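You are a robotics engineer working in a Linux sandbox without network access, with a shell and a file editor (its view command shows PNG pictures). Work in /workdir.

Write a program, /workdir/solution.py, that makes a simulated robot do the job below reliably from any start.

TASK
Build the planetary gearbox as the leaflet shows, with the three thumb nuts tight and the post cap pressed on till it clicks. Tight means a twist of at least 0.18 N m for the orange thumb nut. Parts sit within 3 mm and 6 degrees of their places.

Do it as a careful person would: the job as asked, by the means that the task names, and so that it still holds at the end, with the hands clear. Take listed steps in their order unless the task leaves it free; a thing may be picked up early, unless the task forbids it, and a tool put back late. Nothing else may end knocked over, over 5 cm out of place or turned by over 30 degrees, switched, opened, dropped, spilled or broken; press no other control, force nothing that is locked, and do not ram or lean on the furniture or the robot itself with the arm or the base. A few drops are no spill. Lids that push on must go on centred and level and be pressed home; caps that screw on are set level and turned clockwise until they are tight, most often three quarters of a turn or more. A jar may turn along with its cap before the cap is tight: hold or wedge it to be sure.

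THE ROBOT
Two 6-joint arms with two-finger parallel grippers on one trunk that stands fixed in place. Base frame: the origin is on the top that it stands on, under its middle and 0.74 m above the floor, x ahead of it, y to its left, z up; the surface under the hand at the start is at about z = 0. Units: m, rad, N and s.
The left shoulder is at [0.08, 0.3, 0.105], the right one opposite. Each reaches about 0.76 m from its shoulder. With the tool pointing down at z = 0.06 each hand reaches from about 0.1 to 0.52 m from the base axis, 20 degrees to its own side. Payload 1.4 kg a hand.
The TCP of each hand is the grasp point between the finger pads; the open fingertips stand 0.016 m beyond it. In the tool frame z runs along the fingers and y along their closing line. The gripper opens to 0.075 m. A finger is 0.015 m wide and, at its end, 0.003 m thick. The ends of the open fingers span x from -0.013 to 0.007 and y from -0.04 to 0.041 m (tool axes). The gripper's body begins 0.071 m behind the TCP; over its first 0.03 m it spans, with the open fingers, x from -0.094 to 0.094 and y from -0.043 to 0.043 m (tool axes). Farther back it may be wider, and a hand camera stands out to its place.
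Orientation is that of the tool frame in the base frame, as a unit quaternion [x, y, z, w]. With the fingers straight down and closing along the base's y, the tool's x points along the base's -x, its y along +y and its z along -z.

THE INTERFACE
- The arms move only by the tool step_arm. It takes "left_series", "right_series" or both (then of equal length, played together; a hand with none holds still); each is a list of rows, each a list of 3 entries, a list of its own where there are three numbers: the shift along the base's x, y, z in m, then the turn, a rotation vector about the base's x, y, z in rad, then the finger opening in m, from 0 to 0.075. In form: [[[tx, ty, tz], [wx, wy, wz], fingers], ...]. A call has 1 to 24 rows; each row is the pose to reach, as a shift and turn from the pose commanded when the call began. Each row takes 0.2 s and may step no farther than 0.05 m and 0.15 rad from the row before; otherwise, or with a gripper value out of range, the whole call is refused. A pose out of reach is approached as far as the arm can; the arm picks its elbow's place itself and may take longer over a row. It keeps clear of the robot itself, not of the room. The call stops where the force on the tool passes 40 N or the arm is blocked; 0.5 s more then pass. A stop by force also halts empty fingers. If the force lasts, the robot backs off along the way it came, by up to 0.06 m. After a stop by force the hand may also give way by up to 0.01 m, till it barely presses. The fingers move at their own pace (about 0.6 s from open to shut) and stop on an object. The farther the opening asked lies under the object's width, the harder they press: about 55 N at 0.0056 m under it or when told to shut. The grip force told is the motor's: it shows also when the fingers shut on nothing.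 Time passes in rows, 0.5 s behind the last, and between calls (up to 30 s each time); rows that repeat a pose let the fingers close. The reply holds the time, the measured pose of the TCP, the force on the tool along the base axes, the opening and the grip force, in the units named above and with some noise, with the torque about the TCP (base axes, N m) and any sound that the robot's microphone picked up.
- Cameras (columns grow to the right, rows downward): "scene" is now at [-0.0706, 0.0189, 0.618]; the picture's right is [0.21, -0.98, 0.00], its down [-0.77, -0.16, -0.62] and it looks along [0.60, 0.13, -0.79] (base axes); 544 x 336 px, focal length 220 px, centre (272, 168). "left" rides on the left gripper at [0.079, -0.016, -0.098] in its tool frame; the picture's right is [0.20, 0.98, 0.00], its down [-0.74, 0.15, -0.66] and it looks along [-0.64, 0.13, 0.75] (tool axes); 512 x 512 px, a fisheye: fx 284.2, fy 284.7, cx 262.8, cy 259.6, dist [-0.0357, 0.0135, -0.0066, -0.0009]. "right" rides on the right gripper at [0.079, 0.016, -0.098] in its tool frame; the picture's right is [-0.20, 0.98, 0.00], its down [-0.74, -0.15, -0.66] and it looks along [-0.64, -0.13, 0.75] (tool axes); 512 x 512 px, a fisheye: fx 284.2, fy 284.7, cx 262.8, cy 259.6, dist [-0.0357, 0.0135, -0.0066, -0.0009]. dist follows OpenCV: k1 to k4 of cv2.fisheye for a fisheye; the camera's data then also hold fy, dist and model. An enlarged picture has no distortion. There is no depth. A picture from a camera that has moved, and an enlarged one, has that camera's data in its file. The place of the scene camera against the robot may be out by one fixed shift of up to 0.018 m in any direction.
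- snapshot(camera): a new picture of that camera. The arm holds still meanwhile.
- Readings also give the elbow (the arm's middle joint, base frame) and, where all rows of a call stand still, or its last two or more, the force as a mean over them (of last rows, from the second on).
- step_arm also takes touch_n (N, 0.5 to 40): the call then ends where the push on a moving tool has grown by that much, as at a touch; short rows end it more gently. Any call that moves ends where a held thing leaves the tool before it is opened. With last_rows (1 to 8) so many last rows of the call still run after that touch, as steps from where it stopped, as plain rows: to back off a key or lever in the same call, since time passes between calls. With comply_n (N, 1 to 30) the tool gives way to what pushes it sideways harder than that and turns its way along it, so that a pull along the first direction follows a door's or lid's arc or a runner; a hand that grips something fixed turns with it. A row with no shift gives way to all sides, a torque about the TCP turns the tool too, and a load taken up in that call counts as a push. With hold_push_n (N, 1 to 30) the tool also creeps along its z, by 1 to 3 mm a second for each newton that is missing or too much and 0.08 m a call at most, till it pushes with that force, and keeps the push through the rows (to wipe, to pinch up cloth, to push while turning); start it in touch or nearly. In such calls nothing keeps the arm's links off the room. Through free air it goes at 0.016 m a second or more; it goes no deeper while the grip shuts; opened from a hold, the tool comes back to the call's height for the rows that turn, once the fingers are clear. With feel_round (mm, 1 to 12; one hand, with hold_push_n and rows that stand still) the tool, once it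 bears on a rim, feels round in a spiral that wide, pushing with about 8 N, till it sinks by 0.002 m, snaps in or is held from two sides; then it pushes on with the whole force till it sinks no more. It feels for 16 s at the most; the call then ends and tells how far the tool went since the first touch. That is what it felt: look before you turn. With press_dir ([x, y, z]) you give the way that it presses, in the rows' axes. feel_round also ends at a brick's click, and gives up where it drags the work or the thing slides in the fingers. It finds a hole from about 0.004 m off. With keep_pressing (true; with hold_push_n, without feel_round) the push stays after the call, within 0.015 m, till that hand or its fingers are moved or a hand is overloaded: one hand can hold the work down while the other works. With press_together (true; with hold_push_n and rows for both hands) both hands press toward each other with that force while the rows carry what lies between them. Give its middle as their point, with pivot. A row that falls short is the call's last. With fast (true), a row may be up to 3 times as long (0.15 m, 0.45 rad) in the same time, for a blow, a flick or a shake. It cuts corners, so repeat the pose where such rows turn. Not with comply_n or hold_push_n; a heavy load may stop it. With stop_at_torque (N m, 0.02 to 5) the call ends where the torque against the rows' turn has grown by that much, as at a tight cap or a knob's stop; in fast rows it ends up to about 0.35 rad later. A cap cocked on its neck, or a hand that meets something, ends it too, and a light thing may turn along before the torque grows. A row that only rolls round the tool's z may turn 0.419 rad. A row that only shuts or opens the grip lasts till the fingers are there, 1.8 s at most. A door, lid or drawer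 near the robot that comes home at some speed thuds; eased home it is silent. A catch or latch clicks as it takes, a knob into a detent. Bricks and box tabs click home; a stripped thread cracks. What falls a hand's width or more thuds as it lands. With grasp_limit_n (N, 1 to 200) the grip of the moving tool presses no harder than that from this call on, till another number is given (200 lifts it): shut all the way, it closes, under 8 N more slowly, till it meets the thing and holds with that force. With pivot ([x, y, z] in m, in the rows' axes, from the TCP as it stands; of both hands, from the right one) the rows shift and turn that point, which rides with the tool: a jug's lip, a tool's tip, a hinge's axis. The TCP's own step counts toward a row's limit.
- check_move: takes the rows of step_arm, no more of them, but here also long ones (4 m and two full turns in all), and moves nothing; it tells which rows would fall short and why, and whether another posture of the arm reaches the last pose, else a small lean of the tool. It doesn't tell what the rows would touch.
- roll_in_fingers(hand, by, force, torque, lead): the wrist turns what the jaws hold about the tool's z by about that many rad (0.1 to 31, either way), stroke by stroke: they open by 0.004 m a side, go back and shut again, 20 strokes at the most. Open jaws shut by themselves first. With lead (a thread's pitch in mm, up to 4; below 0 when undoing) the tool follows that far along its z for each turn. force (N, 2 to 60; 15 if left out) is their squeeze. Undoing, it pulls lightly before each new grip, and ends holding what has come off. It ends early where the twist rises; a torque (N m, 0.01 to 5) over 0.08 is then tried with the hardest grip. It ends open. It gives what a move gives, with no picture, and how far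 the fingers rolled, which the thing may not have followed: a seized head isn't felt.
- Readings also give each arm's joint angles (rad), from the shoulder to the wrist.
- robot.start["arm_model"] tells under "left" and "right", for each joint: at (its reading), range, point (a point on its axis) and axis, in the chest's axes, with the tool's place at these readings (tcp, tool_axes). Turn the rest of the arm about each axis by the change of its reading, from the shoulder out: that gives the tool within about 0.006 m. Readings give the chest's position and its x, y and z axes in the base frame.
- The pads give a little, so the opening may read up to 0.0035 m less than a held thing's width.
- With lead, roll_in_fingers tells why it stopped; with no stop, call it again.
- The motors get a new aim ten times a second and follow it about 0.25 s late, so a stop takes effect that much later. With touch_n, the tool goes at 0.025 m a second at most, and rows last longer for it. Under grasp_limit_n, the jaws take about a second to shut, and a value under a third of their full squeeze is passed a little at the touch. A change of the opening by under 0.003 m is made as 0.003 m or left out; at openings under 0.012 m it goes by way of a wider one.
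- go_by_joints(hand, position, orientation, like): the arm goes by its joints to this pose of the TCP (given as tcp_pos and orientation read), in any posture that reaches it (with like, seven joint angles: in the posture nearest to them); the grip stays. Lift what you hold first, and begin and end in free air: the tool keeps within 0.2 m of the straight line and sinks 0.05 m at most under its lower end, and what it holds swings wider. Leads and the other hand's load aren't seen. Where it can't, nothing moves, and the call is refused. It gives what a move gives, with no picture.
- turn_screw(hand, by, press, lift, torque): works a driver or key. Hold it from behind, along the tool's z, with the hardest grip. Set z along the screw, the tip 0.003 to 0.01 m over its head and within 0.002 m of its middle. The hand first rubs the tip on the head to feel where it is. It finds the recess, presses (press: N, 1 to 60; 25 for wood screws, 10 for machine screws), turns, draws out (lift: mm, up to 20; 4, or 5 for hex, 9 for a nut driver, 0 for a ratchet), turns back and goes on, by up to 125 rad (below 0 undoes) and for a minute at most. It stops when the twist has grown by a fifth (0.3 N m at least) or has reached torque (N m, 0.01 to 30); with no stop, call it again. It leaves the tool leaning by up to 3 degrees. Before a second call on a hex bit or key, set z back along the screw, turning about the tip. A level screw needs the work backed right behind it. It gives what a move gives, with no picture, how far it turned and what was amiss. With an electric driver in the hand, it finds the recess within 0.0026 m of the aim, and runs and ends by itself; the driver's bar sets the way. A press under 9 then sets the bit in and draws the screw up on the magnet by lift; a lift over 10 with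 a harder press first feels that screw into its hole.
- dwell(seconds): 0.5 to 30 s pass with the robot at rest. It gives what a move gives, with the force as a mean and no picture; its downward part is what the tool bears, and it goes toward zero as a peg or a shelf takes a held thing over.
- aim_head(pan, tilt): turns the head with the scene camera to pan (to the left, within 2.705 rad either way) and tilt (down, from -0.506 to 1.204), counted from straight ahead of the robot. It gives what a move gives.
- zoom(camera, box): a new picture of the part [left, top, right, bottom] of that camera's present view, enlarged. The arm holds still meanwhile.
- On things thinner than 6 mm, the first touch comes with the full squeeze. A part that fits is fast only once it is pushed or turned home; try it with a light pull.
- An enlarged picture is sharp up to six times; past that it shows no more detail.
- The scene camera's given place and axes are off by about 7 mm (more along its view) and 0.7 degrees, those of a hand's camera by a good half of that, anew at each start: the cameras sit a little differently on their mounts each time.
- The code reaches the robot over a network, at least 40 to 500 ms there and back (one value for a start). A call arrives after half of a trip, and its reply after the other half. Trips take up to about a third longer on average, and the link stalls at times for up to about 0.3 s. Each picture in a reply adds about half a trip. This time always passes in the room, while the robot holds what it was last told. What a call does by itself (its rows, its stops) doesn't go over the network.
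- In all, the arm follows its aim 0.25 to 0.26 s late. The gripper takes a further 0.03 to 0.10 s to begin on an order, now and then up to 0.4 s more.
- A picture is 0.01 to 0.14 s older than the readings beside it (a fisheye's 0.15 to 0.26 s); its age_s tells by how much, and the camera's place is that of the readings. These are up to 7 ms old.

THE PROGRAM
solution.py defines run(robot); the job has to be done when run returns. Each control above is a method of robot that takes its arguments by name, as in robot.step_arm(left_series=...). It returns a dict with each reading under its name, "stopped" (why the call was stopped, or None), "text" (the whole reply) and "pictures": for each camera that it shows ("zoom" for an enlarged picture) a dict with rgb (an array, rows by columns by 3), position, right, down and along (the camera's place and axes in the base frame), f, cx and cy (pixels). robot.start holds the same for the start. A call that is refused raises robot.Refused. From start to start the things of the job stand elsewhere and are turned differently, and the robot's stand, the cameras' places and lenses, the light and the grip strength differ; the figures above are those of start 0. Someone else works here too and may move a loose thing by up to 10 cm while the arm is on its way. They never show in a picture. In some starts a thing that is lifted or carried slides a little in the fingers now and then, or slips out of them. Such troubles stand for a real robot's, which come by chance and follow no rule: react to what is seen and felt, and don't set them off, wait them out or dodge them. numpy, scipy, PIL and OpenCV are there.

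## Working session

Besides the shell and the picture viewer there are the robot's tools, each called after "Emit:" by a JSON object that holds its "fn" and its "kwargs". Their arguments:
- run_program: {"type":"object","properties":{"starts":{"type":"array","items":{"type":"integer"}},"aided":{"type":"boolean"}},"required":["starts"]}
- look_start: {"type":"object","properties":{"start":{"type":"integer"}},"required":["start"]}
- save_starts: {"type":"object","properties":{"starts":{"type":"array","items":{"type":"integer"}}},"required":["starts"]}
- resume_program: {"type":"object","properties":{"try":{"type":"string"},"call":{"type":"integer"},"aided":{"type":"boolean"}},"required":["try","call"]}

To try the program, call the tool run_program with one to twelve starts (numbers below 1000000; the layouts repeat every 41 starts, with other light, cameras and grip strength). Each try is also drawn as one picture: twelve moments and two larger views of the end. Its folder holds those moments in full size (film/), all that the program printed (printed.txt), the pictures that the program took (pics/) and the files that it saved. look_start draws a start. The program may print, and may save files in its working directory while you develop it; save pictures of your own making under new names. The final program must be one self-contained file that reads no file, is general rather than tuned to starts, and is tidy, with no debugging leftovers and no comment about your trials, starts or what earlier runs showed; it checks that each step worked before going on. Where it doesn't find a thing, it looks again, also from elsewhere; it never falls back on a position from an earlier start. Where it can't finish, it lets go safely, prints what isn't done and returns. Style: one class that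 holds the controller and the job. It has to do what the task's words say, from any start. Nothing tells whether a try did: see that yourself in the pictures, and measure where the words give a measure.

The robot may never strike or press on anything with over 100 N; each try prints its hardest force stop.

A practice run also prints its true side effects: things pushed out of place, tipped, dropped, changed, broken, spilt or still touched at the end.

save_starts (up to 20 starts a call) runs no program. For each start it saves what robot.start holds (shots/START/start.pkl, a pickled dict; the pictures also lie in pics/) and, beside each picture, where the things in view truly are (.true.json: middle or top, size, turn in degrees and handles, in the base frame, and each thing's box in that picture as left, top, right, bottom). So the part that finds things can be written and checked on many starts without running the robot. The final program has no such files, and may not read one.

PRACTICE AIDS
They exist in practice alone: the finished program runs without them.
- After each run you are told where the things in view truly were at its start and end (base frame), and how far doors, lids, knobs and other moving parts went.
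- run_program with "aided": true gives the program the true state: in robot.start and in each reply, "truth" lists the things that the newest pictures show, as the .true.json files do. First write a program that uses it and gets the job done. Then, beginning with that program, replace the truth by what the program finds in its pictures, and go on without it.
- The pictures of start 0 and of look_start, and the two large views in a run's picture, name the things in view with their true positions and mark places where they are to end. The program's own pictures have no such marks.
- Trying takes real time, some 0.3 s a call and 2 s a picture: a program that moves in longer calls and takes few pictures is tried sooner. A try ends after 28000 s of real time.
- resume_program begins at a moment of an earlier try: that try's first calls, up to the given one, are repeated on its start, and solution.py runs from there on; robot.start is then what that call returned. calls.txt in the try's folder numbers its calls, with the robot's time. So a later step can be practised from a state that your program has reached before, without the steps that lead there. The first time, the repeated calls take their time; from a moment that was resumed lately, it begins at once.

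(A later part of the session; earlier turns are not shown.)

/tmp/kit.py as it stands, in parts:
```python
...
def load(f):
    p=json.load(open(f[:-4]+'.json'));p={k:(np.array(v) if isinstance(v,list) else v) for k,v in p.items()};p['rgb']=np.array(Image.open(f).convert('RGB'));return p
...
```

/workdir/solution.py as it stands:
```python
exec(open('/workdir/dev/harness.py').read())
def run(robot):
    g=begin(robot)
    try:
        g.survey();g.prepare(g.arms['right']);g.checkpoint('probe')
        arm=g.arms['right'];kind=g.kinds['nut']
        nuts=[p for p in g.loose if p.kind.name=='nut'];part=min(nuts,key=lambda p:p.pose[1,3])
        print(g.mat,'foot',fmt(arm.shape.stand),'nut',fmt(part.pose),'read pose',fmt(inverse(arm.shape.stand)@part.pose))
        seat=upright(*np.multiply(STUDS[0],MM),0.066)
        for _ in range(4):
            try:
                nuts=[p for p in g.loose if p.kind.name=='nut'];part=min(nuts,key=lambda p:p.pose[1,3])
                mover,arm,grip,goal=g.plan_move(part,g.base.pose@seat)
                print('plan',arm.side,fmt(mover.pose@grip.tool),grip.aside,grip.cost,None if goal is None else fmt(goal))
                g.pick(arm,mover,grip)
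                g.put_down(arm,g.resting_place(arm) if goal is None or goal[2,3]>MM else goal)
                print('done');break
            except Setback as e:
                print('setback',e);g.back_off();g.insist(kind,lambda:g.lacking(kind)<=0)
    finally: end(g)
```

Emit:
{"fn": "run_program", "kwargs": {"starts": [36,159,200,241,282,323], "aided": true}}

```text
start 36: the program ran to its end; ended at 298 s after 658 calls; force stops 0; side effects: none; picture: runs/046_start36/film.png
truly, at the start (base frame, m): gearbox base middle [0.34, 0.047, 0.045], turned -122.0 degrees; sealed bearing middle [0.254, -0.178, 0.005], turned 101.0 degrees; planet carrier middle [0.112, 0.121, 0.016], turned -116.0 degrees; ring gear middle [0.449, 0.349, 0.024], turned -85.0 degrees; planet gear middle [0.216, 0.211, 0.014], turned 118.0 degrees; planet gear middle [0.33, 0.218, 0.014], turned -161.0 degrees; planet gear middle [0.454, 0.195, 0.014], turned -104.0 degrees; sun gear middle [0.181, -0.195, 0.025], turned 134.0 degrees; three-armed cover middle [0.414, -0.165, 0.004], turned 13.0 degrees; hand crank middle [0.537, -0.236, 0.018], turned -26.0 degrees; orange thumb nut middle [0.04, -0.114, 0.008], turned -121.0 degrees; orange thumb nut middle [0.295, -0.249, 0.008], turned -170.0 degrees; post cap middle [0.483, 0.008, 0.008], turned -11.0 degrees; driver module middle [0.395, -0.383, 0.019], turned -90.0 degrees; driver module middle [0.345, -0.383, 0.019], turned -90.0 degrees; driver module middle [0.295, -0.383, 0.019], turned -90.0 degrees
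truly, at the end (base frame, m): gearbox base middle [0.34, 0.047, 0.045], turned -122.0 degrees; sealed bearing middle [0.254, -0.178, 0.005], turned 101.0 degrees; planet carrier middle [0.112, 0.121, 0.016], turned -116.0 degrees; ring gear middle [0.449, 0.349, 0.024], turned -85.0 degrees; planet gear middle [0.216, 0.211, 0.014], turned 118.0 degrees; planet gear middle [0.33, 0.218, 0.014], turned -161.0 degrees; planet gear middle [0.454, 0.195, 0.014], turned -104.0 degrees; sun gear middle [0.181, -0.195, 0.025], turned 134.0 degrees; three-armed cover middle [0.414, -0.165, 0.004], turned 13.0 degrees; hand crank middle [0.537, -0.236, 0.018], turned -26.0 degrees; orange thumb nut middle [0.193, -0.101, 0.008], turned 33.0 degrees; orange thumb nut middle [0.04, -0.114, 0.008], turned -121.0 degrees; orange thumb nut middle [0.295, -0.249, 0.008], turned -170.0 degrees; post cap middle [0.483, 0.008, 0.008], turned -11.0 degrees; driver module middle [0.195, -0.383, 0.019], turned -90.0 degrees; driver module middle [0.245, -0.383, 0.019], turned -90.0 degrees
namespace(near=np.float64(0.153), far=np.float64(0.489), left=np.float64(0.3290000000000006), right=np.float64(-0.29099999999999937)) foot (-14.9 -3.5 -4.5 y0.0 t0.5) nut (137.0 -351.8 -0.0 y0.1 t0.0) read pose (152.0 -348.2 2.2 y0.1 t0.5)
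plan right (140.2 -349.9 21.4 y30.1 t154.2) 0.0 1.7999999999999998 (380.7 17.2 66.0 y-106.8 t0.0)
setback right arm: a pose was out of reach
plan right (150.8 -345.6 21.5 y-59.9 t171.4) 0.015 3.25 None
done

start 159: the program ran to its end; ended at 277 s after 782 calls; force stops 0; side effects: none; picture: runs/046_start159/film.png
truly, at the start (base frame, m): gearbox base middle [0.34, 0.047, 0.045], turned -122.0 degrees; sealed bearing middle [0.254, -0.178, 0.005], turned 101.0 degrees; planet carrier middle [0.112, 0.121, 0.016], turned -116.0 degrees; ring gear middle [0.449, 0.349, 0.024], turned -85.0 degrees; planet gear middle [0.216, 0.211, 0.014], turned 118.0 degrees; planet gear middle [0.33, 0.218, 0.014], turned -161.0 degrees; planet gear middle [0.454, 0.195, 0.014], turned -104.0 degrees; sun gear middle [0.181, -0.195, 0.025], turned 134.0 degrees; three-armed cover middle [0.414, -0.165, 0.004], turned 13.0 degrees; hand crank middle [0.537, -0.236, 0.018], turned -26.0 degrees; orange thumb nut middle [0.04, -0.114, 0.008], turned -121.0 degrees; orange thumb nut middle [0.295, -0.249, 0.008], turned -170.0 degrees; post cap middle [0.483, 0.008, 0.008], turned -11.0 degrees; driver module middle [0.395, -0.383, 0.019], turned -90.0 degrees; driver module middle [0.345, -0.383, 0.019], turned -90.0 degrees; driver module middle [0.295, -0.383, 0.019], turned -90.0 degrees
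truly, at the end (base frame, m): gearbox base middle [0.34, 0.047, 0.045], turned -122.0 degrees; sealed bearing middle [0.254, -0.178, 0.005], turned 101.0 degrees; planet carrier middle [0.112, 0.121, 0.016], turned -116.0 degrees; ring gear middle [0.449, 0.349, 0.024], turned -85.0 degrees; planet gear middle [0.216, 0.211, 0.014], turned 118.0 degrees; planet gear middle [0.33, 0.218, 0.014], turned -161.0 degrees; planet gear middle [0.454, 0.195, 0.014], turned -104.0 degrees; sun gear middle [0.181, -0.195, 0.025], turned 134.0 degrees; three-armed cover middle [0.414, -0.165, 0.004], turned 13.0 degrees; hand crank middle [0.537, -0.236, 0.018], turned -26.0 degrees; orange thumb nut middle [0.191, -0.1, 0.008], turned 37.0 degrees; orange thumb nut middle [0.04, -0.114, 0.008], turned -121.0 degrees; orange thumb nut middle [0.295, -0.249, 0.008], turned -170.0 degrees; post cap middle [0.483, 0.008, 0.008], turned -11.0 degrees; driver module middle [0.195, -0.383, 0.019], turned -90.0 degrees; driver module middle [0.245, -0.383, 0.019], turned -90.0 degrees
namespace(near=np.float64(0.153), far=np.float64(0.489), left=np.float64(0.3290000000000006), right=np.float64(-0.29099999999999937)) foot (-14.7 -3.9 -4.8 y0.0 t0.5) nut (138.3 -351.2 -0.0 y1.0 t0.0) read pose (153.0 -347.3 2.8 y1.0 t0.5)
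plan right (141.4 -349.3 21.4 y31.0 t154.2) 0.0 1.7999999999999998 (381.4 19.8 66.0 y-106.4 t0.0)
setback right arm: a pose was out of reach
plan right (151.9 -344.8 21.5 y-59.0 t171.4) 0.015 3.25 None
done

start 200: the program ran to its end; ended at 576 s after 1218 calls; force stops 0; side effects: none; picture: runs/046_start200/film.png
truly, at the start (base frame, m): gearbox base middle [0.34, 0.047, 0.045], turned -122.0 degrees; sealed bearing middle [0.254, -0.178, 0.005], turned 101.0 degrees; planet carrier middle [0.112, 0.121, 0.016], turned -116.0 degrees; ring gear middle [0.449, 0.349, 0.024], turned -85.0 degrees; planet gear middle [0.216, 0.211, 0.014], turned 118.0 degrees; planet gear middle [0.33, 0.218, 0.014], turned -161.0 degrees; planet gear middle [0.454, 0.195, 0.014], turned -104.0 degrees; sun gear middle [0.181, -0.195, 0.025], turned 134.0 degrees; three-armed cover middle [0.414, -0.165, 0.004], turned 13.0 degrees; hand crank middle [0.537, -0.236, 0.018], turned -26.0 degrees; orange thumb nut middle [0.04, -0.114, 0.008], turned -121.0 degrees; orange thumb nut middle [0.295, -0.249, 0.008], turned -170.0 degrees; post cap middle [0.483, 0.008, 0.008], turned -11.0 degrees; driver module middle [0.395, -0.383, 0.019], turned -90.0 degrees; driver module middle [0.345, -0.383, 0.019], turned -90.0 degrees; driver module middle [0.295, -0.383, 0.019], turned -90.0 degrees
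truly, at the end (base frame, m): gearbox base middle [0.34, 0.047, 0.045], turned -122.0 degrees; sealed bearing middle [0.254, -0.178, 0.005], turned 101.0 degrees; planet carrier middle [0.112, 0.121, 0.016], turned -116.0 degrees; ring gear middle [0.449, 0.349, 0.024], turned -85.0 degrees; planet gear middle [0.216, 0.211, 0.014], turned 118.0 degrees; planet gear middle [0.33, 0.218, 0.014], turned -161.0 degrees; planet gear middle [0.454, 0.195, 0.014], turned -104.0 degrees; sun gear middle [0.181, -0.195, 0.025], turned 134.0 degrees; three-armed cover middle [0.414, -0.165, 0.004], turned 13.0 degrees; hand crank middle [0.537, -0.236, 0.018], turned -26.0 degrees; orange thumb nut middle [0.191, -0.079, 0.008], turned 47.0 degrees; orange thumb nut middle [0.04, -0.114, 0.008], turned -121.0 degrees; orange thumb nut middle [0.295, -0.249, 0.008], turned -170.0 degrees; post cap middle [0.483, 0.008, 0.008], turned -11.0 degrees; driver module middle [0.195, -0.383, 0.019], turned -90.0 degrees; driver module middle [0.245, -0.383, 0.019], turned -90.0 degrees
namespace(near=np.float64(0.153), far=np.float64(0.489), left=np.float64(0.3290000000000006), right=np.float64(-0.29099999999999937)) foot (-14.7 -4.5 -1.9 y0.0 t0.7) nut (136.8 -353.6 0.0 y0.8 t0.0) read pose (151.5 -349.1 -0.6 y0.8 t0.7)
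plan right (139.9 -351.7 21.4 y30.8 t154.2) 0.0 1.7999999999999998 (381.3 20.2 66.0 y-106.5 t0.0)
setback right arm: a pose was out of reach
plan right (150.5 -347.2 21.5 y-59.2 t171.4) 0.015 3.25 None
done

start 241: the program ran to its end; ended at 264 s after 255 calls; force stops 0; side effects: none; picture: runs/046_start241/film.png
truly, at the start (base frame, m): gearbox base middle [0.34, 0.047, 0.045], turned -122.0 degrees; sealed bearing middle [0.254, -0.178, 0.005], turned 101.0 degrees; planet carrier middle [0.112, 0.121, 0.016], turned -116.0 degrees; ring gear middle [0.449, 0.349, 0.024], turned -85.0 degrees; planet gear middle [0.216, 0.211, 0.014], turned 118.0 degrees; planet gear middle [0.33, 0.218, 0.014], turned -161.0 degrees; planet gear middle [0.454, 0.195, 0.014], turned -104.0 degrees; sun gear middle [0.181, -0.195, 0.025], turned 134.0 degrees; three-armed cover middle [0.414, -0.165, 0.004], turned 13.0 degrees; hand crank middle [0.537, -0.236, 0.018], turned -26.0 degrees; orange thumb nut middle [0.04, -0.114, 0.008], turned -121.0 degrees; orange thumb nut middle [0.295, -0.249, 0.008], turned -170.0 degrees; post cap middle [0.483, 0.008, 0.008], turned -11.0 degrees; driver module middle [0.395, -0.383, 0.019], turned -90.0 degrees; driver module middle [0.345, -0.383, 0.019], turned -90.0 degrees; driver module middle [0.295, -0.383, 0.019], turned -90.0 degrees
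truly, at the end (base frame, m): gearbox base middle [0.34, 0.047, 0.045], turned -122.0 degrees; sealed bearing middle [0.254, -0.178, 0.005], turned 101.0 degrees; planet carrier middle [0.112, 0.121, 0.016], turned -116.0 degrees; ring gear middle [0.449, 0.349, 0.024], turned -85.0 degrees; planet gear middle [0.216, 0.211, 0.014], turned 118.0 degrees; planet gear middle [0.33, 0.218, 0.014], turned -161.0 degrees; planet gear middle [0.454, 0.195, 0.014], turned -104.0 degrees; sun gear middle [0.181, -0.195, 0.025], turned 134.0 degrees; three-armed cover middle [0.414, -0.165, 0.004], turned 13.0 degrees; hand crank middle [0.537, -0.236, 0.018], turned -26.0 degrees; orange thumb nut middle [0.177, -0.082, 0.008], turned 42.0 degrees; orange thumb nut middle [0.04, -0.114, 0.008], turned -121.0 degrees; orange thumb nut middle [0.295, -0.249, 0.008], turned -170.0 degrees; post cap middle [0.483, 0.008, 0.008], turned -11.0 degrees; driver module middle [0.195, -0.383, 0.019], turned -90.0 degrees; driver module middle [0.245, -0.383, 0.019], turned -90.0 degrees
namespace(near=np.float64(0.153), far=np.float64(0.486), left=np.float64(0.3290000000000006), right=np.float64(-0.29099999999999937)) foot (-14.8 -4.3 -6.2 y0.0 t0.5) nut (137.0 -350.7 -0.0 y1.3 t0.0) read pose (151.9 -346.4 3.8 y1.3 t0.5)
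plan right (150.7 -344.2 21.5 y-58.7 t171.4) 0.015 3.25 None
done

start 282: the program ran to its end; ended at 258 s after 674 calls; force stops 0; side effects: none; picture: runs/046_start282/film.png
truly, at the start (base frame, m): gearbox base middle [0.34, 0.047, 0.045], turned -122.0 degrees; sealed bearing middle [0.254, -0.178, 0.005], turned 101.0 degrees; planet carrier middle [0.112, 0.121, 0.016], turned -116.0 degrees; ring gear middle [0.449, 0.349, 0.024], turned -85.0 degrees; planet gear middle [0.216, 0.211, 0.014], turned 118.0 degrees; planet gear middle [0.33, 0.218, 0.014], turned -161.0 degrees; planet gear middle [0.454, 0.195, 0.014], turned -104.0 degrees; sun gear middle [0.181, -0.195, 0.025], turned 134.0 degrees; three-armed cover middle [0.414, -0.165, 0.004], turned 13.0 degrees; hand crank middle [0.537, -0.236, 0.018], turned -26.0 degrees; orange thumb nut middle [0.04, -0.114, 0.008], turned -121.0 degrees; orange thumb nut middle [0.295, -0.249, 0.008], turned -170.0 degrees; post cap middle [0.483, 0.008, 0.008], turned -11.0 degrees; driver module middle [0.395, -0.383, 0.019], turned -90.0 degrees; driver module middle [0.345, -0.383, 0.019], turned -90.0 degrees; driver module middle [0.295, -0.383, 0.019], turned -90.0 degrees
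truly, at the end (base frame, m): gearbox base middle [0.34, 0.047, 0.045], turned -122.0 degrees; sealed bearing middle [0.254, -0.178, 0.005], turned 101.0 degrees; planet carrier middle [0.112, 0.121, 0.016], turned -116.0 degrees; ring gear middle [0.449, 0.349, 0.024], turned -85.0 degrees; planet gear middle [0.216, 0.211, 0.014], turned 118.0 degrees; planet gear middle [0.33, 0.218, 0.014], turned -161.0 degrees; planet gear middle [0.454, 0.195, 0.014], turned -104.0 degrees; sun gear middle [0.181, -0.195, 0.025], turned 134.0 degrees; three-armed cover middle [0.414, -0.165, 0.004], turned 13.0 degrees; hand crank middle [0.537, -0.236, 0.018], turned -26.0 degrees; orange thumb nut middle [0.209, -0.1, 0.008], turned 41.0 degrees; orange thumb nut middle [0.04, -0.114, 0.008], turned -121.0 degrees; orange thumb nut middle [0.295, -0.249, 0.008], turned -170.0 degrees; post cap middle [0.483, 0.008, 0.008], turned -11.0 degrees; driver module middle [0.195, -0.383, 0.019], turned -90.0 degrees; driver module middle [0.245, -0.383, 0.019], turned -90.0 degrees
namespace(near=np.float64(0.153), far=np.float64(0.489), left=np.float64(0.3290000000000006), right=np.float64(-0.29099999999999937)) foot (-15.0 -4.1 -5.8 y0.0 t0.6) nut (138.2 -351.3 -0.0 y-1.7 t0.0) read pose (153.2 -347.2 3.6 y-1.7 t0.6)
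plan right (152.1 -345.5 21.5 y-61.7 t171.4) 0.015 3.25 None
done

start 323: the program ran to its end; ended at 241 s after 268 calls; force stops 0; side effects: none; picture: runs/046_start323/film.png
truly, at the start (base frame, m): gearbox base middle [0.34, 0.047, 0.045], turned -122.0 degrees; sealed bearing middle [0.254, -0.178, 0.005], turned 101.0 degrees; planet carrier middle [0.112, 0.121, 0.016], turned -116.0 degrees; ring gear middle [0.449, 0.349, 0.024], turned -85.0 degrees; planet gear middle [0.216, 0.211, 0.014], turned 118.0 degrees; planet gear middle [0.33, 0.218, 0.014], turned -161.0 degrees; planet gear middle [0.454, 0.195, 0.014], turned -104.0 degrees; sun gear middle [0.181, -0.195, 0.025], turned 134.0 degrees; three-armed cover middle [0.414, -0.165, 0.004], turned 13.0 degrees; hand crank middle [0.537, -0.236, 0.018], turned -26.0 degrees; orange thumb nut middle [0.04, -0.114, 0.008], turned -121.0 degrees; orange thumb nut middle [0.295, -0.249, 0.008], turned -170.0 degrees; post cap middle [0.483, 0.008, 0.008], turned -11.0 degrees; driver module middle [0.395, -0.383, 0.019], turned -90.0 degrees; driver module middle [0.345, -0.383, 0.019], turned -90.0 degrees; driver module middle [0.295, -0.383, 0.019], turned -90.0 degrees
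truly, at the end (base frame, m): gearbox base middle [0.34, 0.047, 0.045], turned -122.0 degrees; sealed bearing middle [0.254, -0.178, 0.005], turned 101.0 degrees; planet carrier middle [0.112, 0.121, 0.016], turned -116.0 degrees; ring gear middle [0.449, 0.349, 0.024], turned -85.0 degrees; planet gear middle [0.216, 0.211, 0.014], turned 118.0 degrees; planet gear middle [0.33, 0.218, 0.014], turned -161.0 degrees; planet gear middle [0.454, 0.195, 0.014], turned -104.0 degrees; sun gear middle [0.181, -0.195, 0.025], turned 134.0 degrees; three-armed cover middle [0.414, -0.165, 0.004], turned 13.0 degrees; hand crank middle [0.537, -0.236, 0.018], turned -26.0 degrees; orange thumb nut middle [0.192, 0.002, 0.008], turned 43.0 degrees; orange thumb nut middle [0.04, -0.114, 0.008], turned -121.0 degrees; orange thumb nut middle [0.295, -0.249, 0.008], turned -170.0 degrees; post cap middle [0.483, 0.008, 0.008], turned -11.0 degrees; driver module middle [0.195, -0.383, 0.019], turned -90.0 degrees; driver module middle [0.245, -0.383, 0.019], turned -90.0 degrees
namespace(near=np.float64(0.153), far=np.float64(0.489), left=np.float64(0.3290000000000006), right=np.float64(-0.29099999999999937)) foot (-14.5 -3.4 -3.6 y0.0 t0.5) nut (136.3 -353.0 -0.0 y0.9 t0.0) read pose (150.8 -349.5 1.8 y0.9 t0.5)
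plan right (149.4 -345.7 21.0 y90.0 t180.0) 0.015 2.725 None
done
```

```bash
cd /workdir; for s in 36 200; do echo == $s; grep -n -A40 'CHECKPOINT probe' runs/046_start$s/notes.txt | cut -c1-170; done; python - <<'E'
import pickle
for s in (36,159,200):
    L=pickle.load(open('/workdir/runs/046_start%d/log.pkl'%s,'rb'))
    for i,(fn,kw,r) in enumerate(L):
        if fn=='step_arm' and 'as far as' in r.get('text',''):
            print(s,i,len(kw.get('right_series',[])),r['right_tcp_pos'],r['right_joint angles'],[l for l in r['text'].split('\n') if 'as far as' in l])
E
```

```text
== 36
15:119 CHECKPOINT probe t= 169.6 real 118.4 cpu 15.05
16-503 plan nut right 4.112 (380.7 17.2 66.0 y-106.8 t0.0) (137.0 -351.8 -0.0 y0.1 t0.0) (140.2 -349.9 21.4 y30.1 t154.2) 0
17-511 examine cap  (-16.7 -306.0 -0.0 y-0.4 t0.0) 0.1843  0.215 0.35
18-629 plan nut right 3.905 None (137.0 -351.8 -0.0 y0.1 t0.0) (150.8 -345.6 21.5 y-59.9 t171.4) 0.015
19-634 examine nut  (137.9 -350.8 0.0 y1.0 t0.0) 0.7159  0.7726 0.35
20-643 at pick nut [1.0 -0.6 0.6|-1.0 -1.2 1.0]
21-644 width nut -0.0016
22-645 resting place nut 0 0.0145 (188.6 -101.8 0.0 y109.3 t0.0)
23-649 held nut  (188.3 -101.4 56.3 y111.9 t0.7) 0.7948  [-0.1 -0.4 0.1|-0.3 -0.1 2.0]
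24-651 lower 0.005729 [0.0 0.6 -0.3|-0.5 -0.2 0.3] 0.3 0
25-652 lower 0.003349 [-0.1 -0.2 -0.7|-0.4 -0.2 0.2] 1.2 0
26-653 lower 0.0003622 [0.1 0.0 -1.6|-0.3 -0.1 0.2] 1.3 0
27-654 lower -2.114e-05 [0.7 0.1 -0.0|-0.2 -0.2 0.0] -0.3 0
28-655 lower -0.0006612 [-0.1 0.8 1.3|0.1 -0.4 0.3] 10 0
29-658 CHECKPOINT END t= 298.2 real 252.9 cpu 28.1
30-658 mem MB 237.6
== 200
15:126 CHECKPOINT probe t= 211.3 real 134.3 cpu 14.86
16-632 plan nut right 3.828 (381.3 20.2 66.0 y-106.5 t0.0) (136.8 -353.6 0.0 y0.8 t0.0) (139.9 -351.7 21.4 y30.8 t154.2) 0
17-638 examine cap  (-42.7 -294.7 -0.0 y0.4 t0.0) 0.2436  0.287 0.35
18-1186 plan nut right 3.886 None (136.8 -353.6 0.0 y0.8 t0.0) (150.5 -347.2 21.5 y-59.2 t171.4) 0.015
19-1194 examine nut  (136.4 -350.0 -0.0 y0.8 t0.0) 0.7198  0.7743 0.35
20-1203 at pick nut [0.3 -0.2 -0.4|-0.1 -0.0 0.6]
21-1204 width nut -0.0015
22-1205 resting place nut 0 0.02985 (184.8 -81.2 0.0 y124.2 t0.0)
23-1209 held nut  (184.6 -79.7 60.4 y123.5 t0.5) 0.759  [-0.1 1.1 0.3|-0.2 -0.2 -1.3]
24-1211 lower 0.006022 [0.2 0.4 0.0|-0.2 0.0 0.4] 0.8 0
25-1212 lower 0.004224 [0.4 0.7 0.2|-0.2 0.0 0.4] 1.5 0
26-1213 lower 0.00182 [-0.4 -0.6 -0.2|-0.3 -0.0 0.5] 0.6 0
27-1214 lower 2.611e-05 [-0.1 -0.7 0.0|-0.3 -0.0 0.5] 0.1 0
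28-1215 lower -0.0004772 [-0.3 -0.2 1.5|-0.3 -0.0 0.5] 6 0
29-1218 CHECKPOINT END t= 576.1 real 417.5 cpu 39.64
30-1218 mem MB 245.7
36 507 18 [0.1533, -0.3491, 0.0904] [0.045, -0.143, 0.0, 2.274, 1.435, 1.763, -0.517] ["right hand out of reach, approached as far as the arm can: row 18 (row 18: the arm would meet the robot's body; short by 0.005 m and 0.035 rad)"]
36 508 5 [0.1517, -0.3487, 0.0916] [0.045, -0.145, 0.0, 2.274, 1.443, 1.763, -0.515] ["right hand out of reach, approached as far as the arm can: row 2 (row 2: the arm would meet the robot's body; short by 0.003 m and 0.0 rad)"]
159 629 17 [0.1531, -0.3489, 0.0887] [0.056, -0.141, 0.0, 2.283, 1.429, 1.766, -0.531] ["right hand out of reach, approached as far as the arm can: row 17 (row 17: the arm would meet the robot's body; short by 0.006 m and 0.035 rad)"]
159 630 5 [0.1519, -0.3492, 0.0937] [0.054, -0.147, 0.0, 2.269, 1.454, 1.766, -0.531] ["right hand out of reach, approached as far as the arm can: row 4 (row 4: the arm would meet the robot's body; short by 0.004 m and 0.0 rad)"]
200 634 16 [0.1555, -0.3442, 0.0859] [0.038, -0.154, 0.0, 2.279, 1.421, 1.709, -0.611] ["right hand out of reach, approached as far as the arm can: row 15 (row 15: the arm would meet the robot's body; short by 0.007 m and 0.07 rad)"]
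200 635 5 [0.1554, -0.3444, 0.086] [0.038, -0.154, 0.0, 2.279, 1.421, 1.71, -0.607] ["right hand out of reach, approached as far as the arm can: row 2 (row 2: the arm would meet the robot's body; short by 0.003 m and 0.0 rad)"]
```

```bash
cd /workdir && cp data/src_045pre/i_kinds.py src/i_kinds.py && python dev/build.py && diff data/final_044.py solution.py; wc solution.py; awk 'length>120' solution.py | head; python -m pyflakes solution.py 2>&1 | head; python -c "import ast;ast.parse(open('solution.py').read())"; cat dev/build.py; cat dev/check.py
```

```text
2167 lines; longest 120 ; over 120: 0
1057a1058
> IDLE_STEP = (0.0, 0.05)  # A step at a nut is its angle and the twist met; this one stands for a free thread.
1090,1091c1091,1092
<         self.other_kit = make_model([prism(boxed(-340, 0, -200, -80), 0, 36),
<                                      prism(boxed(-340, 0, -400, -200), 0, 100)], cell=2.0, spacing=20)
---
>         self.other_kit = make_model([prism(boxed(-320, 0, -200, -76), 0, 14), prism(boxed(-305, 0, -200, -80), 0, 36),
>                                      prism(boxed(-320, 0, -400, -200), 0, 100)], cell=2.0, spacing=20)
1951a1953,1962
>     def twists(self):
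>         """The twist after each step at the present nut, less that of the free thread."""
>         twists = np.array([twist for _, twist in self.strokes])
>         return twists - np.clip(np.median(twists[:10]), 0.02, 0.1)
> 
>     def nut_is_tight(self):
>         """Whether the last steps met a high twist, or a lasting one."""
>         twists = self.twists()
>         return np.sum(twists[-3:] > TIGHT_TWIST) >= 2 or twists[-6:].mean() > 0.75 * TIGHT_TWIST
> 
1955c1966
<         Returns the heading at which the stroke ended, and whether the nut is tight."""
---
>         Returns the heading at which the stroke ended."""
1957,1959c1968
<         while heading > last + 0.05:
<             twists = np.array([twist for _, twist in self.strokes])
<             twists -= np.clip(np.median(twists[:10]), 0.02, 0.1)
---
>         while heading > last + 0.05 and not self.nut_is_tight():
1961,1963c1970
<             if np.sum(twists[-3:] > TIGHT_TWIST) >= 2 or twists[-6:].mean() > 0.75 * TIGHT_TWIST:
<                 return heading, True
<             step = 0.1 if np.any(twists[wound > wound[-1] - 0.45] > SEAT_TWIST) else 0.4
---
>             step = 0.1 if np.any(self.twists()[wound > wound[-1] - 0.45] > SEAT_TWIST) else 0.4
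1965c1972
<             self.strokes.append([step, 0.05])
---
>             self.strokes.append([step, IDLE_STEP[1]])
1968c1975
<         return heading, False
---
>         return heading
1981c1988
<         self.strokes += [[0.0, 0.05]] * 3
---
>         self.strokes += [IDLE_STEP] * 3
1984c1991
<             heading, tight = self.turn_nut(arm, stroke, first, last)
---
>             heading = self.turn_nut(arm, stroke, first, last)
1987c1994
<             if tight:
---
>             if self.nut_is_tight():
2100,2101c2107,2108
<         self.spoilt, self.strokes, self.clicks = [], [], 0
<         upset = touched = tightened = False
---
>         self.spoilt, self.strokes, self.clicks = [], [IDLE_STEP], 0
>         upset = touched = False
2123c2130
<                 elif name == 'nut' and (rise > 0 or not tightened):
---
>                 elif name == 'nut' and (rise > 0 or not self.nut_is_tight()):
2125d2131
<                     tightened = True
  2167  14458 118196 solution.py
python3.13: No module named pyflakes
"""Makes the one-file program from src/."""
import ast,glob,re,sys,collections
HEAD='''"""Builds the planetary gearbox as its leaflet shows.

The grid of the cutting mat serves to measure how each arm and its camera truly stand. The parts are found by their
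colours and measured by fitting models of them to the hand cameras' pictures. Each part is then lined up with its pin
in one picture, lowered under a limited push and looked at on its seat before the next one is fetched.
"""

'''
src=''.join(open(f).read() for f in sorted(glob.glob('/workdir/src/[a-y]_*.py')))
src=''.join(l for l in src.splitlines(True) if not l.lstrip().startswith('self.note('))
src=HEAD+src.rstrip()+'\n\n\ndef run(robot):\n    GearboxBuilder(robot).build()\n'
src=re.sub(r'\n{2,}(# -{64} )',r'\n\n\n\1',src);src=re.sub(r'\n{4,}','\n\n\n',src)
assert 'note(' not in src
tree=ast.parse(src)
loads=collections.Counter(n.id for n in ast.walk(tree) if isinstance(n,ast.Name) and isinstance(n.ctx,ast.Load))
attrs=collections.Counter(n.attr for n in ast.walk(tree) if isinstance(n,ast.Attribute) and isinstance(n.ctx,ast.Load))
for n in tree.body:
    names=[n.name] if isinstance(n,(ast.FunctionDef,ast.ClassDef)) else [a.asname or a.name for a in n.names] if isinstance(n,(ast.Import,ast.ImportFrom)) else [m.id for m in ast.walk(n) if isinstance(m,ast.Name) and isinstance(m.ctx,ast.Store)]
    for k in names:
        if not loads[k] and k!='run': print('unused global',k)
for f in ast.walk(tree):
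    if isinstance(f,ast.ClassDef):
        for m in f.body:
            if isinstance(m,ast.FunctionDef) and not attrs[m.name] and m.name!='__init__': print('unused method',m.name)
    if isinstance(f,ast.FunctionDef):
        st={n.id for n in ast.walk(f) if isinstance(n,ast.Name) and isinstance(n.ctx,ast.Store)}|{a.arg for a in f.args.args}
        ld={n.id for n in ast.walk(f) if isinstance(n,ast.Name) and isinstance(n.ctx,ast.Load)}
        for k in st-ld-{'_','self'}: print('unused local',f.name,k)
    if isinstance(f,ast.Call) and getattr(f.func,'id','')=='SimpleNamespace':
        for k in f.keywords:
            if k.arg and not attrs[k.arg]: print('unused field',k.arg)
    if isinstance(f,ast.Attribute) and isinstance(f.ctx,ast.Store) and not attrs[f.attr]: print('unused attribute',f.attr)
print(len(src.splitlines()),'lines; longest',max(map(len,src.splitlines())),'; over 120:',sum(len(l)>120 for l in src.splitlines()))
open(sys.argv[1] if len(sys.argv)>1 else '/workdir/solution.py','w').write(src)
# check the 'truly, at the end' line pasted on stdin
import re,sys,numpy as np
for line in sys.stdin:
    if not line.strip(): continue
    T=[(m[0].strip(),np.array(eval(m[1])),float(m[2])) for m in re.findall(r'([a-z -]+) middle (\[[^\]]*\]), turned (-?[\d.]+)',line)]
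    b=[t for t in T if t[0]=='gearbox base'][0];P={'planet carrier':(120,.035),'ring gear':(120,.034),'three-armed cover':(120,.062),'planet gear':(30,.041),'sun gear':(90,.052),'hand crank':(360,.086),'sealed bearing':(0,.015),'orange thumb nut':(0,.074),'post cap':(0,.087)}
    print(' '.join('%s:%+.0f/%+.0f'%(n.split()[-1] if 'gear' not in n else n.split()[0],((y-b[2]+P[n][0]/2)%P[n][0]-P[n][0]/2) if P[n][0] else 0,1e3*(c[2]-P[n][1])) for n,c,y in T if n in P))
```

```bash
cd /workdir && cp solution.py data/final_047.py && rm -rf data/src_047 && cp -r src data/src_047
```

```text
(no output)
```

Emit:
{"fn": "run_program", "kwargs": {"starts": [37,38,39,40,118,111,112,114]}}

```text
start 37: the program ran to its end; ended at 1704 s after 1396 calls; force stops 0; side effects: none; picture: runs/047_start37/film.png
truly, at the start (base frame, m): gearbox base middle [0.325, 0.232, 0.045], turned 97.0 degrees; sealed bearing middle [0.369, 0.493, 0.005], turned 86.0 degrees; planet carrier middle [0.228, 0.489, 0.016], turned -92.0 degrees; ring gear middle [0.55, 0.565, 0.024], turned 80.0 degrees; planet gear middle [0.182, 0.4, 0.014], turned 110.0 degrees; planet gear middle [0.082, 0.561, 0.014], turned 36.0 degrees; planet gear middle [0.438, 0.4, 0.014], turned -38.0 degrees; sun gear middle [0.479, 0.34, 0.025], turned -163.0 degrees; three-armed cover middle [0.422, 0.047, 0.004], turned -62.0 degrees; hand crank middle [0.319, 0.408, 0.018], turned 157.0 degrees; orange thumb nut middle [0.048, 0.11, 0.008], turned -43.0 degrees; orange thumb nut middle [0.483, 0.24, 0.008], turned -33.0 degrees; orange thumb nut middle [0.187, -0.02, 0.008], turned -163.0 degrees; post cap middle [0.295, 0.557, 0.008], turned -121.0 degrees; fan cover middle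 [0.46, -0.368, 0.034], turned -90.0 degrees; terminal plug middle [0.395, -0.198, 0.019], turned -90.0 degrees
truly, at the end (base frame, m): gearbox base middle [0.327, 0.232, 0.045], turned 98.0 degrees; planet carrier middle [0.331, 0.239, 0.035], turned -143.0 degrees; ring gear middle [0.339, 0.241, 0.034], turned -22.0 degrees; planet gear middle [0.317, 0.257, 0.041], turned -23.0 degrees; planet gear middle [0.325, 0.206, 0.041], turned -22.0 degrees; planet gear middle [0.365, 0.238, 0.041], turned -82.0 degrees; sun gear middle [0.336, 0.234, 0.052], turned -172.0 degrees; three-armed cover middle [0.342, 0.248, 0.062], turned -22.0 degrees; hand crank middle [0.334, 0.248, 0.086], turned 98.0 degrees; orange thumb nut middle [0.359, 0.291, 0.074], turned -57.0 degrees; orange thumb nut middle [0.274, 0.225, 0.074], turned 30.0 degrees; orange thumb nut middle [0.374, 0.185, 0.074], turned -112.0 degrees; post cap middle [0.336, 0.234, 0.087], turned -173.0 degrees
The gearbox is built.

start 38: the program ran to its end; ended at 1536 s after 1427 calls; force stops 0; side effects: none; picture: runs/047_start38/film.png
truly, at the start (base frame, m): gearbox base middle [0.353, 0.175, 0.045], turned -97.0 degrees; sealed bearing middle [0.267, 0.289, 0.005], turned 12.0 degrees; planet carrier middle [0.37, 0.339, 0.016], turned -132.0 degrees; ring gear middle [0.535, 0.381, 0.024], turned -90.0 degrees; planet gear middle [0.481, 0.275, 0.014], turned -83.0 degrees; planet gear middle [0.249, 0.429, 0.014], turned 72.0 degrees; planet gear middle [0.13, 0.156, 0.014], turned 157.0 degrees; sun gear middle [0.176, 0.331, 0.025], turned -143.0 degrees; three-armed cover middle [0.428, -0.128, 0.004], turned -167.0 degrees; hand crank middle [0.492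, 0.143, 0.018], turned 43.0 degrees; orange thumb nut middle [0.32, -0.014, 0.008], turned -114.0 degrees; orange thumb nut middle [0.379, -0.014, 0.008], turned 26.0 degrees; orange thumb nut middle [0.17, -0.175, 0.008], turned 128.0 degrees; post cap middle [0.509, 0.082, 0.008], turned 95.0 degrees; terminal plug middle [0.395, -0.298, 0.019], turned -90.0 degrees; yellow fuse middle [0.445, -0.298, 0.017], turned -90.0 degrees
truly, at the end (base frame, m): gearbox base middle [0.355, 0.173, 0.045], turned -101.0 degrees; planet carrier middle [0.352, 0.18, 0.035], turned 140.0 degrees; ring gear middle [0.354, 0.173, 0.034], turned -101.0 degrees; planet gear middle [0.317, 0.179, 0.041], turned -102.0 degrees; planet gear middle [0.366, 0.197, 0.041], turned 48.0 degrees; planet gear middle [0.357, 0.146, 0.041], turned -132.0 degrees; sun gear middle [0.347, 0.174, 0.052], turned 171.0 degrees; three-armed cover middle [0.336, 0.163, 0.062], turned 139.0 degrees; hand crank middle [0.344, 0.16, 0.086], turned -99.0 degrees; orange thumb nut middle [0.407, 0.163, 0.074], turned 140.0 degrees; orange thumb nut middle [0.326, 0.233, 0.074], turned 28.0 degrees; orange thumb nut middle [0.306, 0.127, 0.074], turned 149.0 degrees; post cap middle [0.346, 0.174, 0.087], turned 69.0 degrees
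The gearbox is built.

start 39: the program ran to its end; ended at 1803 s after 1357 calls; force stops 0; side effects: none; picture: runs/047_start39/film.png
truly, at the start (base frame, m): gearbox base middle [0.352, 0.38, 0.045], turned -59.0 degrees; sealed bearing middle [0.493, 0.389, 0.005], turned -26.0 degrees; planet carrier middle [0.399, 0.547, 0.016], turned -102.0 degrees; ring gear middle [0.434, 0.693, 0.024], turned -80.0 degrees; planet gear middle [0.505, 0.466, 0.014], turned 22.0 degrees; planet gear middle [0.077, 0.474, 0.014], turned -68.0 degrees; planet gear middle [0.264, 0.591, 0.014], turned -68.0 degrees; sun gear middle [0.321, 0.522, 0.025], turned 148.0 degrees; three-armed cover middle [0.476, 0.139, 0.004], turned -84.0 degrees; hand crank middle [0.317, 0.125, 0.018], turned 155.0 degrees; orange thumb nut middle [0.396, 0.25, 0.008], turned -141.0 degrees; orange thumb nut middle [0.246, 0.067, 0.008], turned -1.0 degrees; orange thumb nut middle [0.08, 0.105, 0.008], turned 85.0 degrees; post cap middle [0.19, 0.653, 0.008], turned 122.0 degrees; fan cover middle [0.46, -0.268, 0.034], turned -90.0 degrees; controller base middle [0.31, -0.268, 0.025], turned -90.0 degrees
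truly, at the end (base frame, m): gearbox base middle [0.351, 0.381, 0.045], turned -60.0 degrees; sealed bearing middle [0.344, 0.377, 0.015], turned -116.0 degrees; planet carrier middle [0.337, 0.373, 0.035], turned -60.0 degrees; ring gear middle [0.351, 0.381, 0.034], turned -60.0 degrees; planet gear middle [0.318, 0.362, 0.041], turned 29.0 degrees; planet gear middle [0.344, 0.407, 0.041], turned -58.0 degrees; planet gear middle [0.369, 0.361, 0.041], turned -119.0 degrees; sun gear middle [0.344, 0.376, 0.052], turned 120.0 degrees; three-armed cover middle [0.344, 0.361, 0.062], turned 180.0 degrees; hand crank middle [0.351, 0.364, 0.086], turned -60.0 degrees; orange thumb nut middle [0.397, 0.407, 0.074], turned -140.0 degrees; orange thumb nut middle [0.29, 0.408, 0.074], turned 0.0 degrees; orange thumb nut middle [0.343, 0.314, 0.074], turned 84.0 degrees; post cap middle [0.343, 0.376, 0.087], turned 63.0 degrees; fan cover middle [0.46, -0.268, 0.034], turned -90.0 degrees
truly, parts that move: way bar (green end pushed in: it drives in; red: o slides from -5 (shut) to 5 (open) mm: 5 at the start, 5 to 5 on the way, 5 at the end
The gearbox is built.

start 40: the program ran to its end; ended at 1782 s after 1818 calls; force stops 0; side effects: none; picture: runs/047_start40/film.png
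truly, at the start (base frame, m): gearbox base middle [0.317, 0.173, 0.045], turned -98.0 degrees; sealed bearing middle [0.23, 0.422, 0.005], turned 0.0 degrees; planet carrier middle [0.106, 0.509, 0.016], turned -68.0 degrees; ring gear middle [0.444, 0.464, 0.024], turned -127.0 degrees; planet gear middle [0.366, 0.293, 0.014], turned 168.0 degrees; planet gear middle [0.262, 0.327, 0.014], turned -2.0 degrees; planet gear middle [0.158, 0.231, 0.014], turned 134.0 degrees; sun gear middle [0.467, 0.168, 0.025], turned -154.0 degrees; three-armed cover middle [0.431, -0.033, 0.004], turned 170.0 degrees; hand crank middle [0.136, -0.004, 0.018], turned 56.0 degrees; orange thumb nut middle [0.215, -0.02, 0.008], turned 120.0 degrees; orange thumb nut middle [0.168, 0.149, 0.008], turned 63.0 degrees; orange thumb nut middle [0.161, -0.17, 0.008], turned 29.0 degrees; post cap middle [0.287, -0.023, 0.008], turned 76.0 degrees; terminal plug middle [0.395, -0.298, 0.019], turned -90.0 degrees; yellow fuse middle [0.445, -0.298, 0.017], turned -90.0 degrees
truly, at the end (base frame, m): gearbox base middle [0.319, 0.174, 0.045], turned -103.0 degrees; sealed bearing middle [0.311, 0.175, 0.015], turned -71.0 degrees; planet carrier middle [0.316, 0.181, 0.035], turned 139.0 degrees; ring gear middle [0.318, 0.174, 0.034], turned -103.0 degrees; planet gear middle [0.282, 0.181, 0.041], turned 136.0 degrees; planet gear middle [0.32, 0.147, 0.041], turned -72.0 degrees; planet gear middle [0.331, 0.198, 0.041], turned 138.0 degrees; sun gear middle [0.311, 0.175, 0.052], turned 168.0 degrees; three-armed cover middle [0.301, 0.165, 0.062], turned 137.0 degrees; hand crank middle [0.308, 0.161, 0.086], turned -103.0 degrees; orange thumb nut middle [0.292, 0.235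, 0.074], turned 165.0 degrees; orange thumb nut middle [0.371, 0.162, 0.074], turned 141.0 degrees; orange thumb nut middle [0.268, 0.13, 0.074], turned 95.0 degrees; post cap middle [0.31, 0.175, 0.087], turned 138.0 degrees
Setback: the grip on the sun failed.
Setback: the cap slipped out of the fingers.
Setback: the cap is not where it was.
The gearbox is built.

start 118: the program ran to its end; ended at 1982 s after 1903 calls; force stops 0; side effects: none; picture: runs/047_start118/film.png
truly, at the start (base frame, m): gearbox base middle [0.34, 0.047, 0.045], turned -122.0 degrees; sealed bearing middle [0.254, -0.178, 0.005], turned 101.0 degrees; planet carrier middle [0.112, 0.121, 0.016], turned -116.0 degrees; ring gear middle [0.449, 0.349, 0.024], turned -85.0 degrees; planet gear middle [0.216, 0.211, 0.014], turned 118.0 degrees; planet gear middle [0.33, 0.218, 0.014], turned -161.0 degrees; planet gear middle [0.454, 0.195, 0.014], turned -104.0 degrees; sun gear middle [0.181, -0.195, 0.025], turned 134.0 degrees; three-armed cover middle [0.414, -0.165, 0.004], turned 13.0 degrees; hand crank middle [0.537, -0.236, 0.018], turned -26.0 degrees; orange thumb nut middle [0.04, -0.114, 0.008], turned -121.0 degrees; orange thumb nut middle [0.295, -0.249, 0.008], turned -170.0 degrees; post cap middle [0.483, 0.008, 0.008], turned -11.0 degrees; driver module middle [0.395, -0.383, 0.019], turned -90.0 degrees; driver module middle [0.345, -0.383, 0.019], turned -90.0 degrees; driver module middle [0.295, -0.383, 0.019], turned -90.0 degrees
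truly, at the end (base frame, m): gearbox base middle [0.341, 0.046, 0.045], turned -121.0 degrees; sealed bearing middle [0.333, 0.05, 0.015], turned 92.0 degrees; planet carrier middle [0.326, 0.054, 0.035], turned -119.0 degrees; ring gear middle [0.34, 0.047, 0.034], turned -121.0 degrees; planet gear middle [0.359, 0.066, 0.041], turned 91.0 degrees; planet gear middle [0.307, 0.065, 0.041], turned 148.0 degrees; planet gear middle [0.333, 0.02, 0.041], turned -32.0 degrees; sun gear middle [0.333, 0.05, 0.052], turned 150.0 degrees; three-armed cover middle [0.334, 0.067, 0.062], turned -1.0 degrees; hand crank middle [0.537, -0.236, 0.018], turned -26.0 degrees; orange thumb nut middle [0.279, 0.02, 0.074], turned -98.0 degrees; orange thumb nut middle [0.334, 0.113, 0.074], turned -137.0 degrees; orange thumb nut middle [0.386, 0.019, 0.074], turned -154.0 degrees; post cap middle [0.483, 0.008, 0.008], turned -11.0 degrees
Setback: the grip on the nut failed.
Setback: no hand can take the crank to its place.
Setback: no hand can take the crank to its place.
Setback: no hand can take the crank to its place.
Setback: no hand can take the crank to its place.
Setback: no hand can take the crank to its place.
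Setback: no hand can take the crank to its place.
Setback: no hand can take the crank to its place.
Setback: no hand can take the crank to its place.
Setback: no hand can take the crank to its place.
Setback: no hand can take the crank to its place.
Setback: no hand can take the crank to its place.
Setback: no hand can take the crank to its place.
Setback: no hand can take the crank to its place.
Setback: no hand can take the crank to its place.
Setback: no hand can take the crank to its place.
Setback: no hand can take the crank to its place.
Setback: no hand can take the crank to its place.
Setback: no hand can take the crank to its place.
Setback: no hand can take the crank to its place.
Setback: no hand can take the crank to its place.
Stopped because the crank could not be mounted. Not done: crank, cap.

start 111: the program ran to its end; ended at 1851 s after 1920 calls; force stops 0; side effects: none; picture: runs/047_start111/film.png
truly, at the start (base frame, m): gearbox base middle [0.317, 0.066, 0.045], turned -15.0 degrees; sealed bearing middle [0.28, 0.357, 0.005], turned 61.0 degrees; planet carrier middle [0.129, 0.177, 0.016], turned 103.0 degrees; ring gear middle [0.415, 0.294, 0.024], turned 179.0 degrees; planet gear middle [0.546, 0.349, 0.014], turned 10.0 degrees; planet gear middle [0.166, 0.015, 0.014], turned -48.0 degrees; planet gear middle [0.52, 0.19, 0.014], turned 5.0 degrees; sun gear middle [0.333, -0.075, 0.025], turned -172.0 degrees; three-armed cover middle [0.393, -0.217, 0.004], turned 166.0 degrees; hand crank middle [0.477, 0.011, 0.018], turned 91.0 degrees; orange thumb nut middle [0.192, -0.205, 0.008], turned 61.0 degrees; orange thumb nut middle [0.271, -0.243, 0.008], turned -106.0 degrees; orange thumb nut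 middle [0.069, -0.077, 0.008], turned -104.0 degrees; post cap middle [0.101, 0.006, 0.008], turned 171.0 degrees; driver module middle [0.395, -0.333, 0.019], turned -90.0 degrees; driver module middle [0.445, -0.333, 0.019], turned -90.0 degrees
truly, at the end (base frame, m): gearbox base middle [0.317, 0.074, 0.045], turned -25.0 degrees; sealed bearing middle [0.314, 0.066, 0.015], turned -10.0 degrees; planet carrier middle [0.321, 0.066, 0.035], turned 93.0 degrees; ring gear middle [0.306, 0.065, 0.034], turned 95.0 degrees; planet gear middle [0.297, 0.091, 0.041], turned 7.0 degrees; planet gear middle [0.3, 0.039, 0.041], turned -54.0 degrees; planet gear middle [0.343, 0.068, 0.041], turned 4.0 degrees; sun gear middle [0.314, 0.066, 0.052], turned -116.0 degrees; three-armed cover middle [0.298, 0.064, 0.062], turned 94.0 degrees; hand crank middle [0.327, 0.06, 0.086], turned -26.0 degrees; orange thumb nut middle [0.252, 0.061, 0.074], turned 30.0 degrees; orange thumb nut middle [0.348, 0.015, 0.074], turned 81.0 degrees; orange thumb nut middle [0.34, 0.122, 0.074], turned -160.0 degrees; post cap middle [0.313, 0.066, 0.087], turned 102.0 degrees; driver module middle [0.345, -0.333, 0.019], turned -90.0 degrees; driver module middle [0.395, -0.333, 0.019], turned -90.0 degrees
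Setback: the carrier slipped out of the fingers.
Setback: the grip on the cover failed.
Setback: the cover is not where it was.
The gearbox is built.

start 112: the program ran to its end; ended at 2486 s after 2446 calls; force stops 0; side effects: none; picture: runs/047_start112/film.png
truly, at the start (base frame, m): gearbox base middle [0.466, 0.057, 0.045], turned 179.0 degrees; sealed bearing middle [0.312, -0.013, 0.005], turned -176.0 degrees; planet carrier middle [0.244, 0.122, 0.016], turned -3.0 degrees; ring gear middle [0.412, 0.357, 0.024], turned 78.0 degrees; planet gear middle [0.332, 0.101, 0.014], turned -174.0 degrees; planet gear middle [0.234, 0.34, 0.014], turned -65.0 degrees; planet gear middle [0.312, 0.201, 0.014], turned -160.0 degrees; sun gear middle [0.098, 0.021, 0.025], turned 139.0 degrees; three-armed cover middle [0.473, -0.131, 0.004], turned -90.0 degrees; hand crank middle [0.447, 0.195, 0.018], turned 40.0 degrees; orange thumb nut middle [0.314, -0.118, 0.008], turned 35.0 degrees; orange thumb nut middle [0.24, -0.208, 0.008], turned 1.0 degrees; orange thumb nut middle [0.246, -0.067, 0.008], turned 166.0 degrees; post cap middle [0.138, 0.167, 0.008], turned -21.0 degrees; driver module middle [0.395, -0.283, 0.019], turned -90.0 degrees; driver module middle [0.445, -0.283, 0.019], turned -90.0 degrees
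truly, at the end (base frame, m): gearbox base middle [0.47, 0.061, 0.045], turned 176.0 degrees; planet carrier middle [0.477, 0.066, 0.035], turned 57.0 degrees; ring gear middle [0.464, 0.074, 0.034], turned 55.0 degrees; planet gear middle [0.472, 0.1, 0.041], turned 145.0 degrees; planet gear middle [0.443, 0.057, 0.041], turned 174.0 degrees; sun gear middle [0.47, 0.07, 0.052], turned 177.0 degrees; three-armed cover middle [0.484, 0.077, 0.062], turned -64.0 degrees; hand crank middle [0.455, 0.07, 0.086], turned 177.0 degrees; orange thumb nut middle [0.466, 0.008, 0.074], turned 33.0 degrees; orange thumb nut middle [0.419, 0.105, 0.074], turned 23.0 degrees; orange thumb nut middle [0.526, 0.097, 0.074], turned -129.0 degrees; post cap middle [0.47, 0.07, 0.087], turned -40.0 degrees; driver module middle [0.345, -0.283, 0.019], turned -90.0 degrees; plug-in relay middle [0.345, -0.348, 0.019], turned -90.0 degrees; driver module middle [0.395, -0.283, 0.019], turned -90.0 degrees; terminal plug middle [0.395, -0.348, 0.019], turned -90.0 degrees
Setback: the bearing does not go onto its pin.
Setback: the bearing does not go onto its pin.
Setback: the bearing does not go onto its pin.
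Setback: the bearing does not go onto its pin.
Setback: the sun is not where it was.
Setback: left arm: a pose was out of reach.
Setback: the crank is not where it was.
The gearbox is built.

start 114: the program ran to its end; ended at 1803 s after 1377 calls; force stops 0; side effects: none; picture: runs/047_start114/film.png
truly, at the start (base frame, m): gearbox base middle [0.37, 0.146, 0.045], turned 109.0 degrees; sealed bearing middle [0.523, 0.205, 0.005], turned -7.0 degrees; planet carrier middle [0.257, 0.476, 0.016], turned -98.0 degrees; ring gear middle [0.415, 0.409, 0.024], turned -101.0 degrees; planet gear middle [0.267, -0.009, 0.014], turned 149.0 degrees; planet gear middle [0.296, 0.331, 0.014], turned 98.0 degrees; planet gear middle [0.371, 0.276, 0.014], turned 174.0 degrees; sun gear middle [0.281, 0.275, 0.025], turned 169.0 degrees; three-armed cover middle [0.454, -0.058, 0.004], turned -118.0 degrees; hand crank middle [0.288, -0.085, 0.018], turned -111.0 degrees; orange thumb nut middle [0.206, 0.114, 0.008], turned -168.0 degrees; orange thumb nut middle [0.164, -0.108, 0.008], turned 58.0 degrees; orange thumb nut middle [0.335, -0.158, 0.008], turned 121.0 degrees; post cap middle [0.339, -0.022, 0.008], turned 19.0 degrees; driver module middle [0.395, -0.283, 0.019], turned -90.0 degrees; driver module middle [0.445, -0.283, 0.019], turned -90.0 degrees
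truly, at the end (base frame, m): gearbox base middle [0.372, 0.147, 0.045], turned 108.0 degrees; sealed bearing middle [0.38, 0.15, 0.015], turned 6.0 degrees; planet carrier middle [0.387, 0.152, 0.035], turned 109.0 degrees; ring gear middle [0.372, 0.148, 0.034], turned 108.0 degrees; planet gear middle [0.358, 0.17, 0.041], turned -161.0 degrees; planet gear middle [0.374, 0.12, 0.041], turned 14.0 degrees; planet gear middle [0.409, 0.16, 0.041], turned 137.0 degrees; sun gear middle [0.38, 0.151, 0.052], turned 110.0 degrees; three-armed cover middle [0.391, 0.14, 0.062], turned -132.0 degrees; hand crank middle [0.375, 0.164, 0.086], turned 110.0 degrees; orange thumb nut middle [0.321, 0.131, 0.074], turned -151.0 degrees; orange thumb nut middle [0.393, 0.211, 0.074], turned 108.0 degrees; orange thumb nut middle [0.426, 0.109, 0.074], turned 67.0 degrees; post cap middle [0.38, 0.15, 0.087], turned 50.0 degrees; driver module middle [0.395, -0.283, 0.019], turned -90.0 degrees; driver module middle [0.345, -0.283, 0.019], turned -90.0 degrees
Setback: the grip on the sun failed.
The gearbox is built.
```

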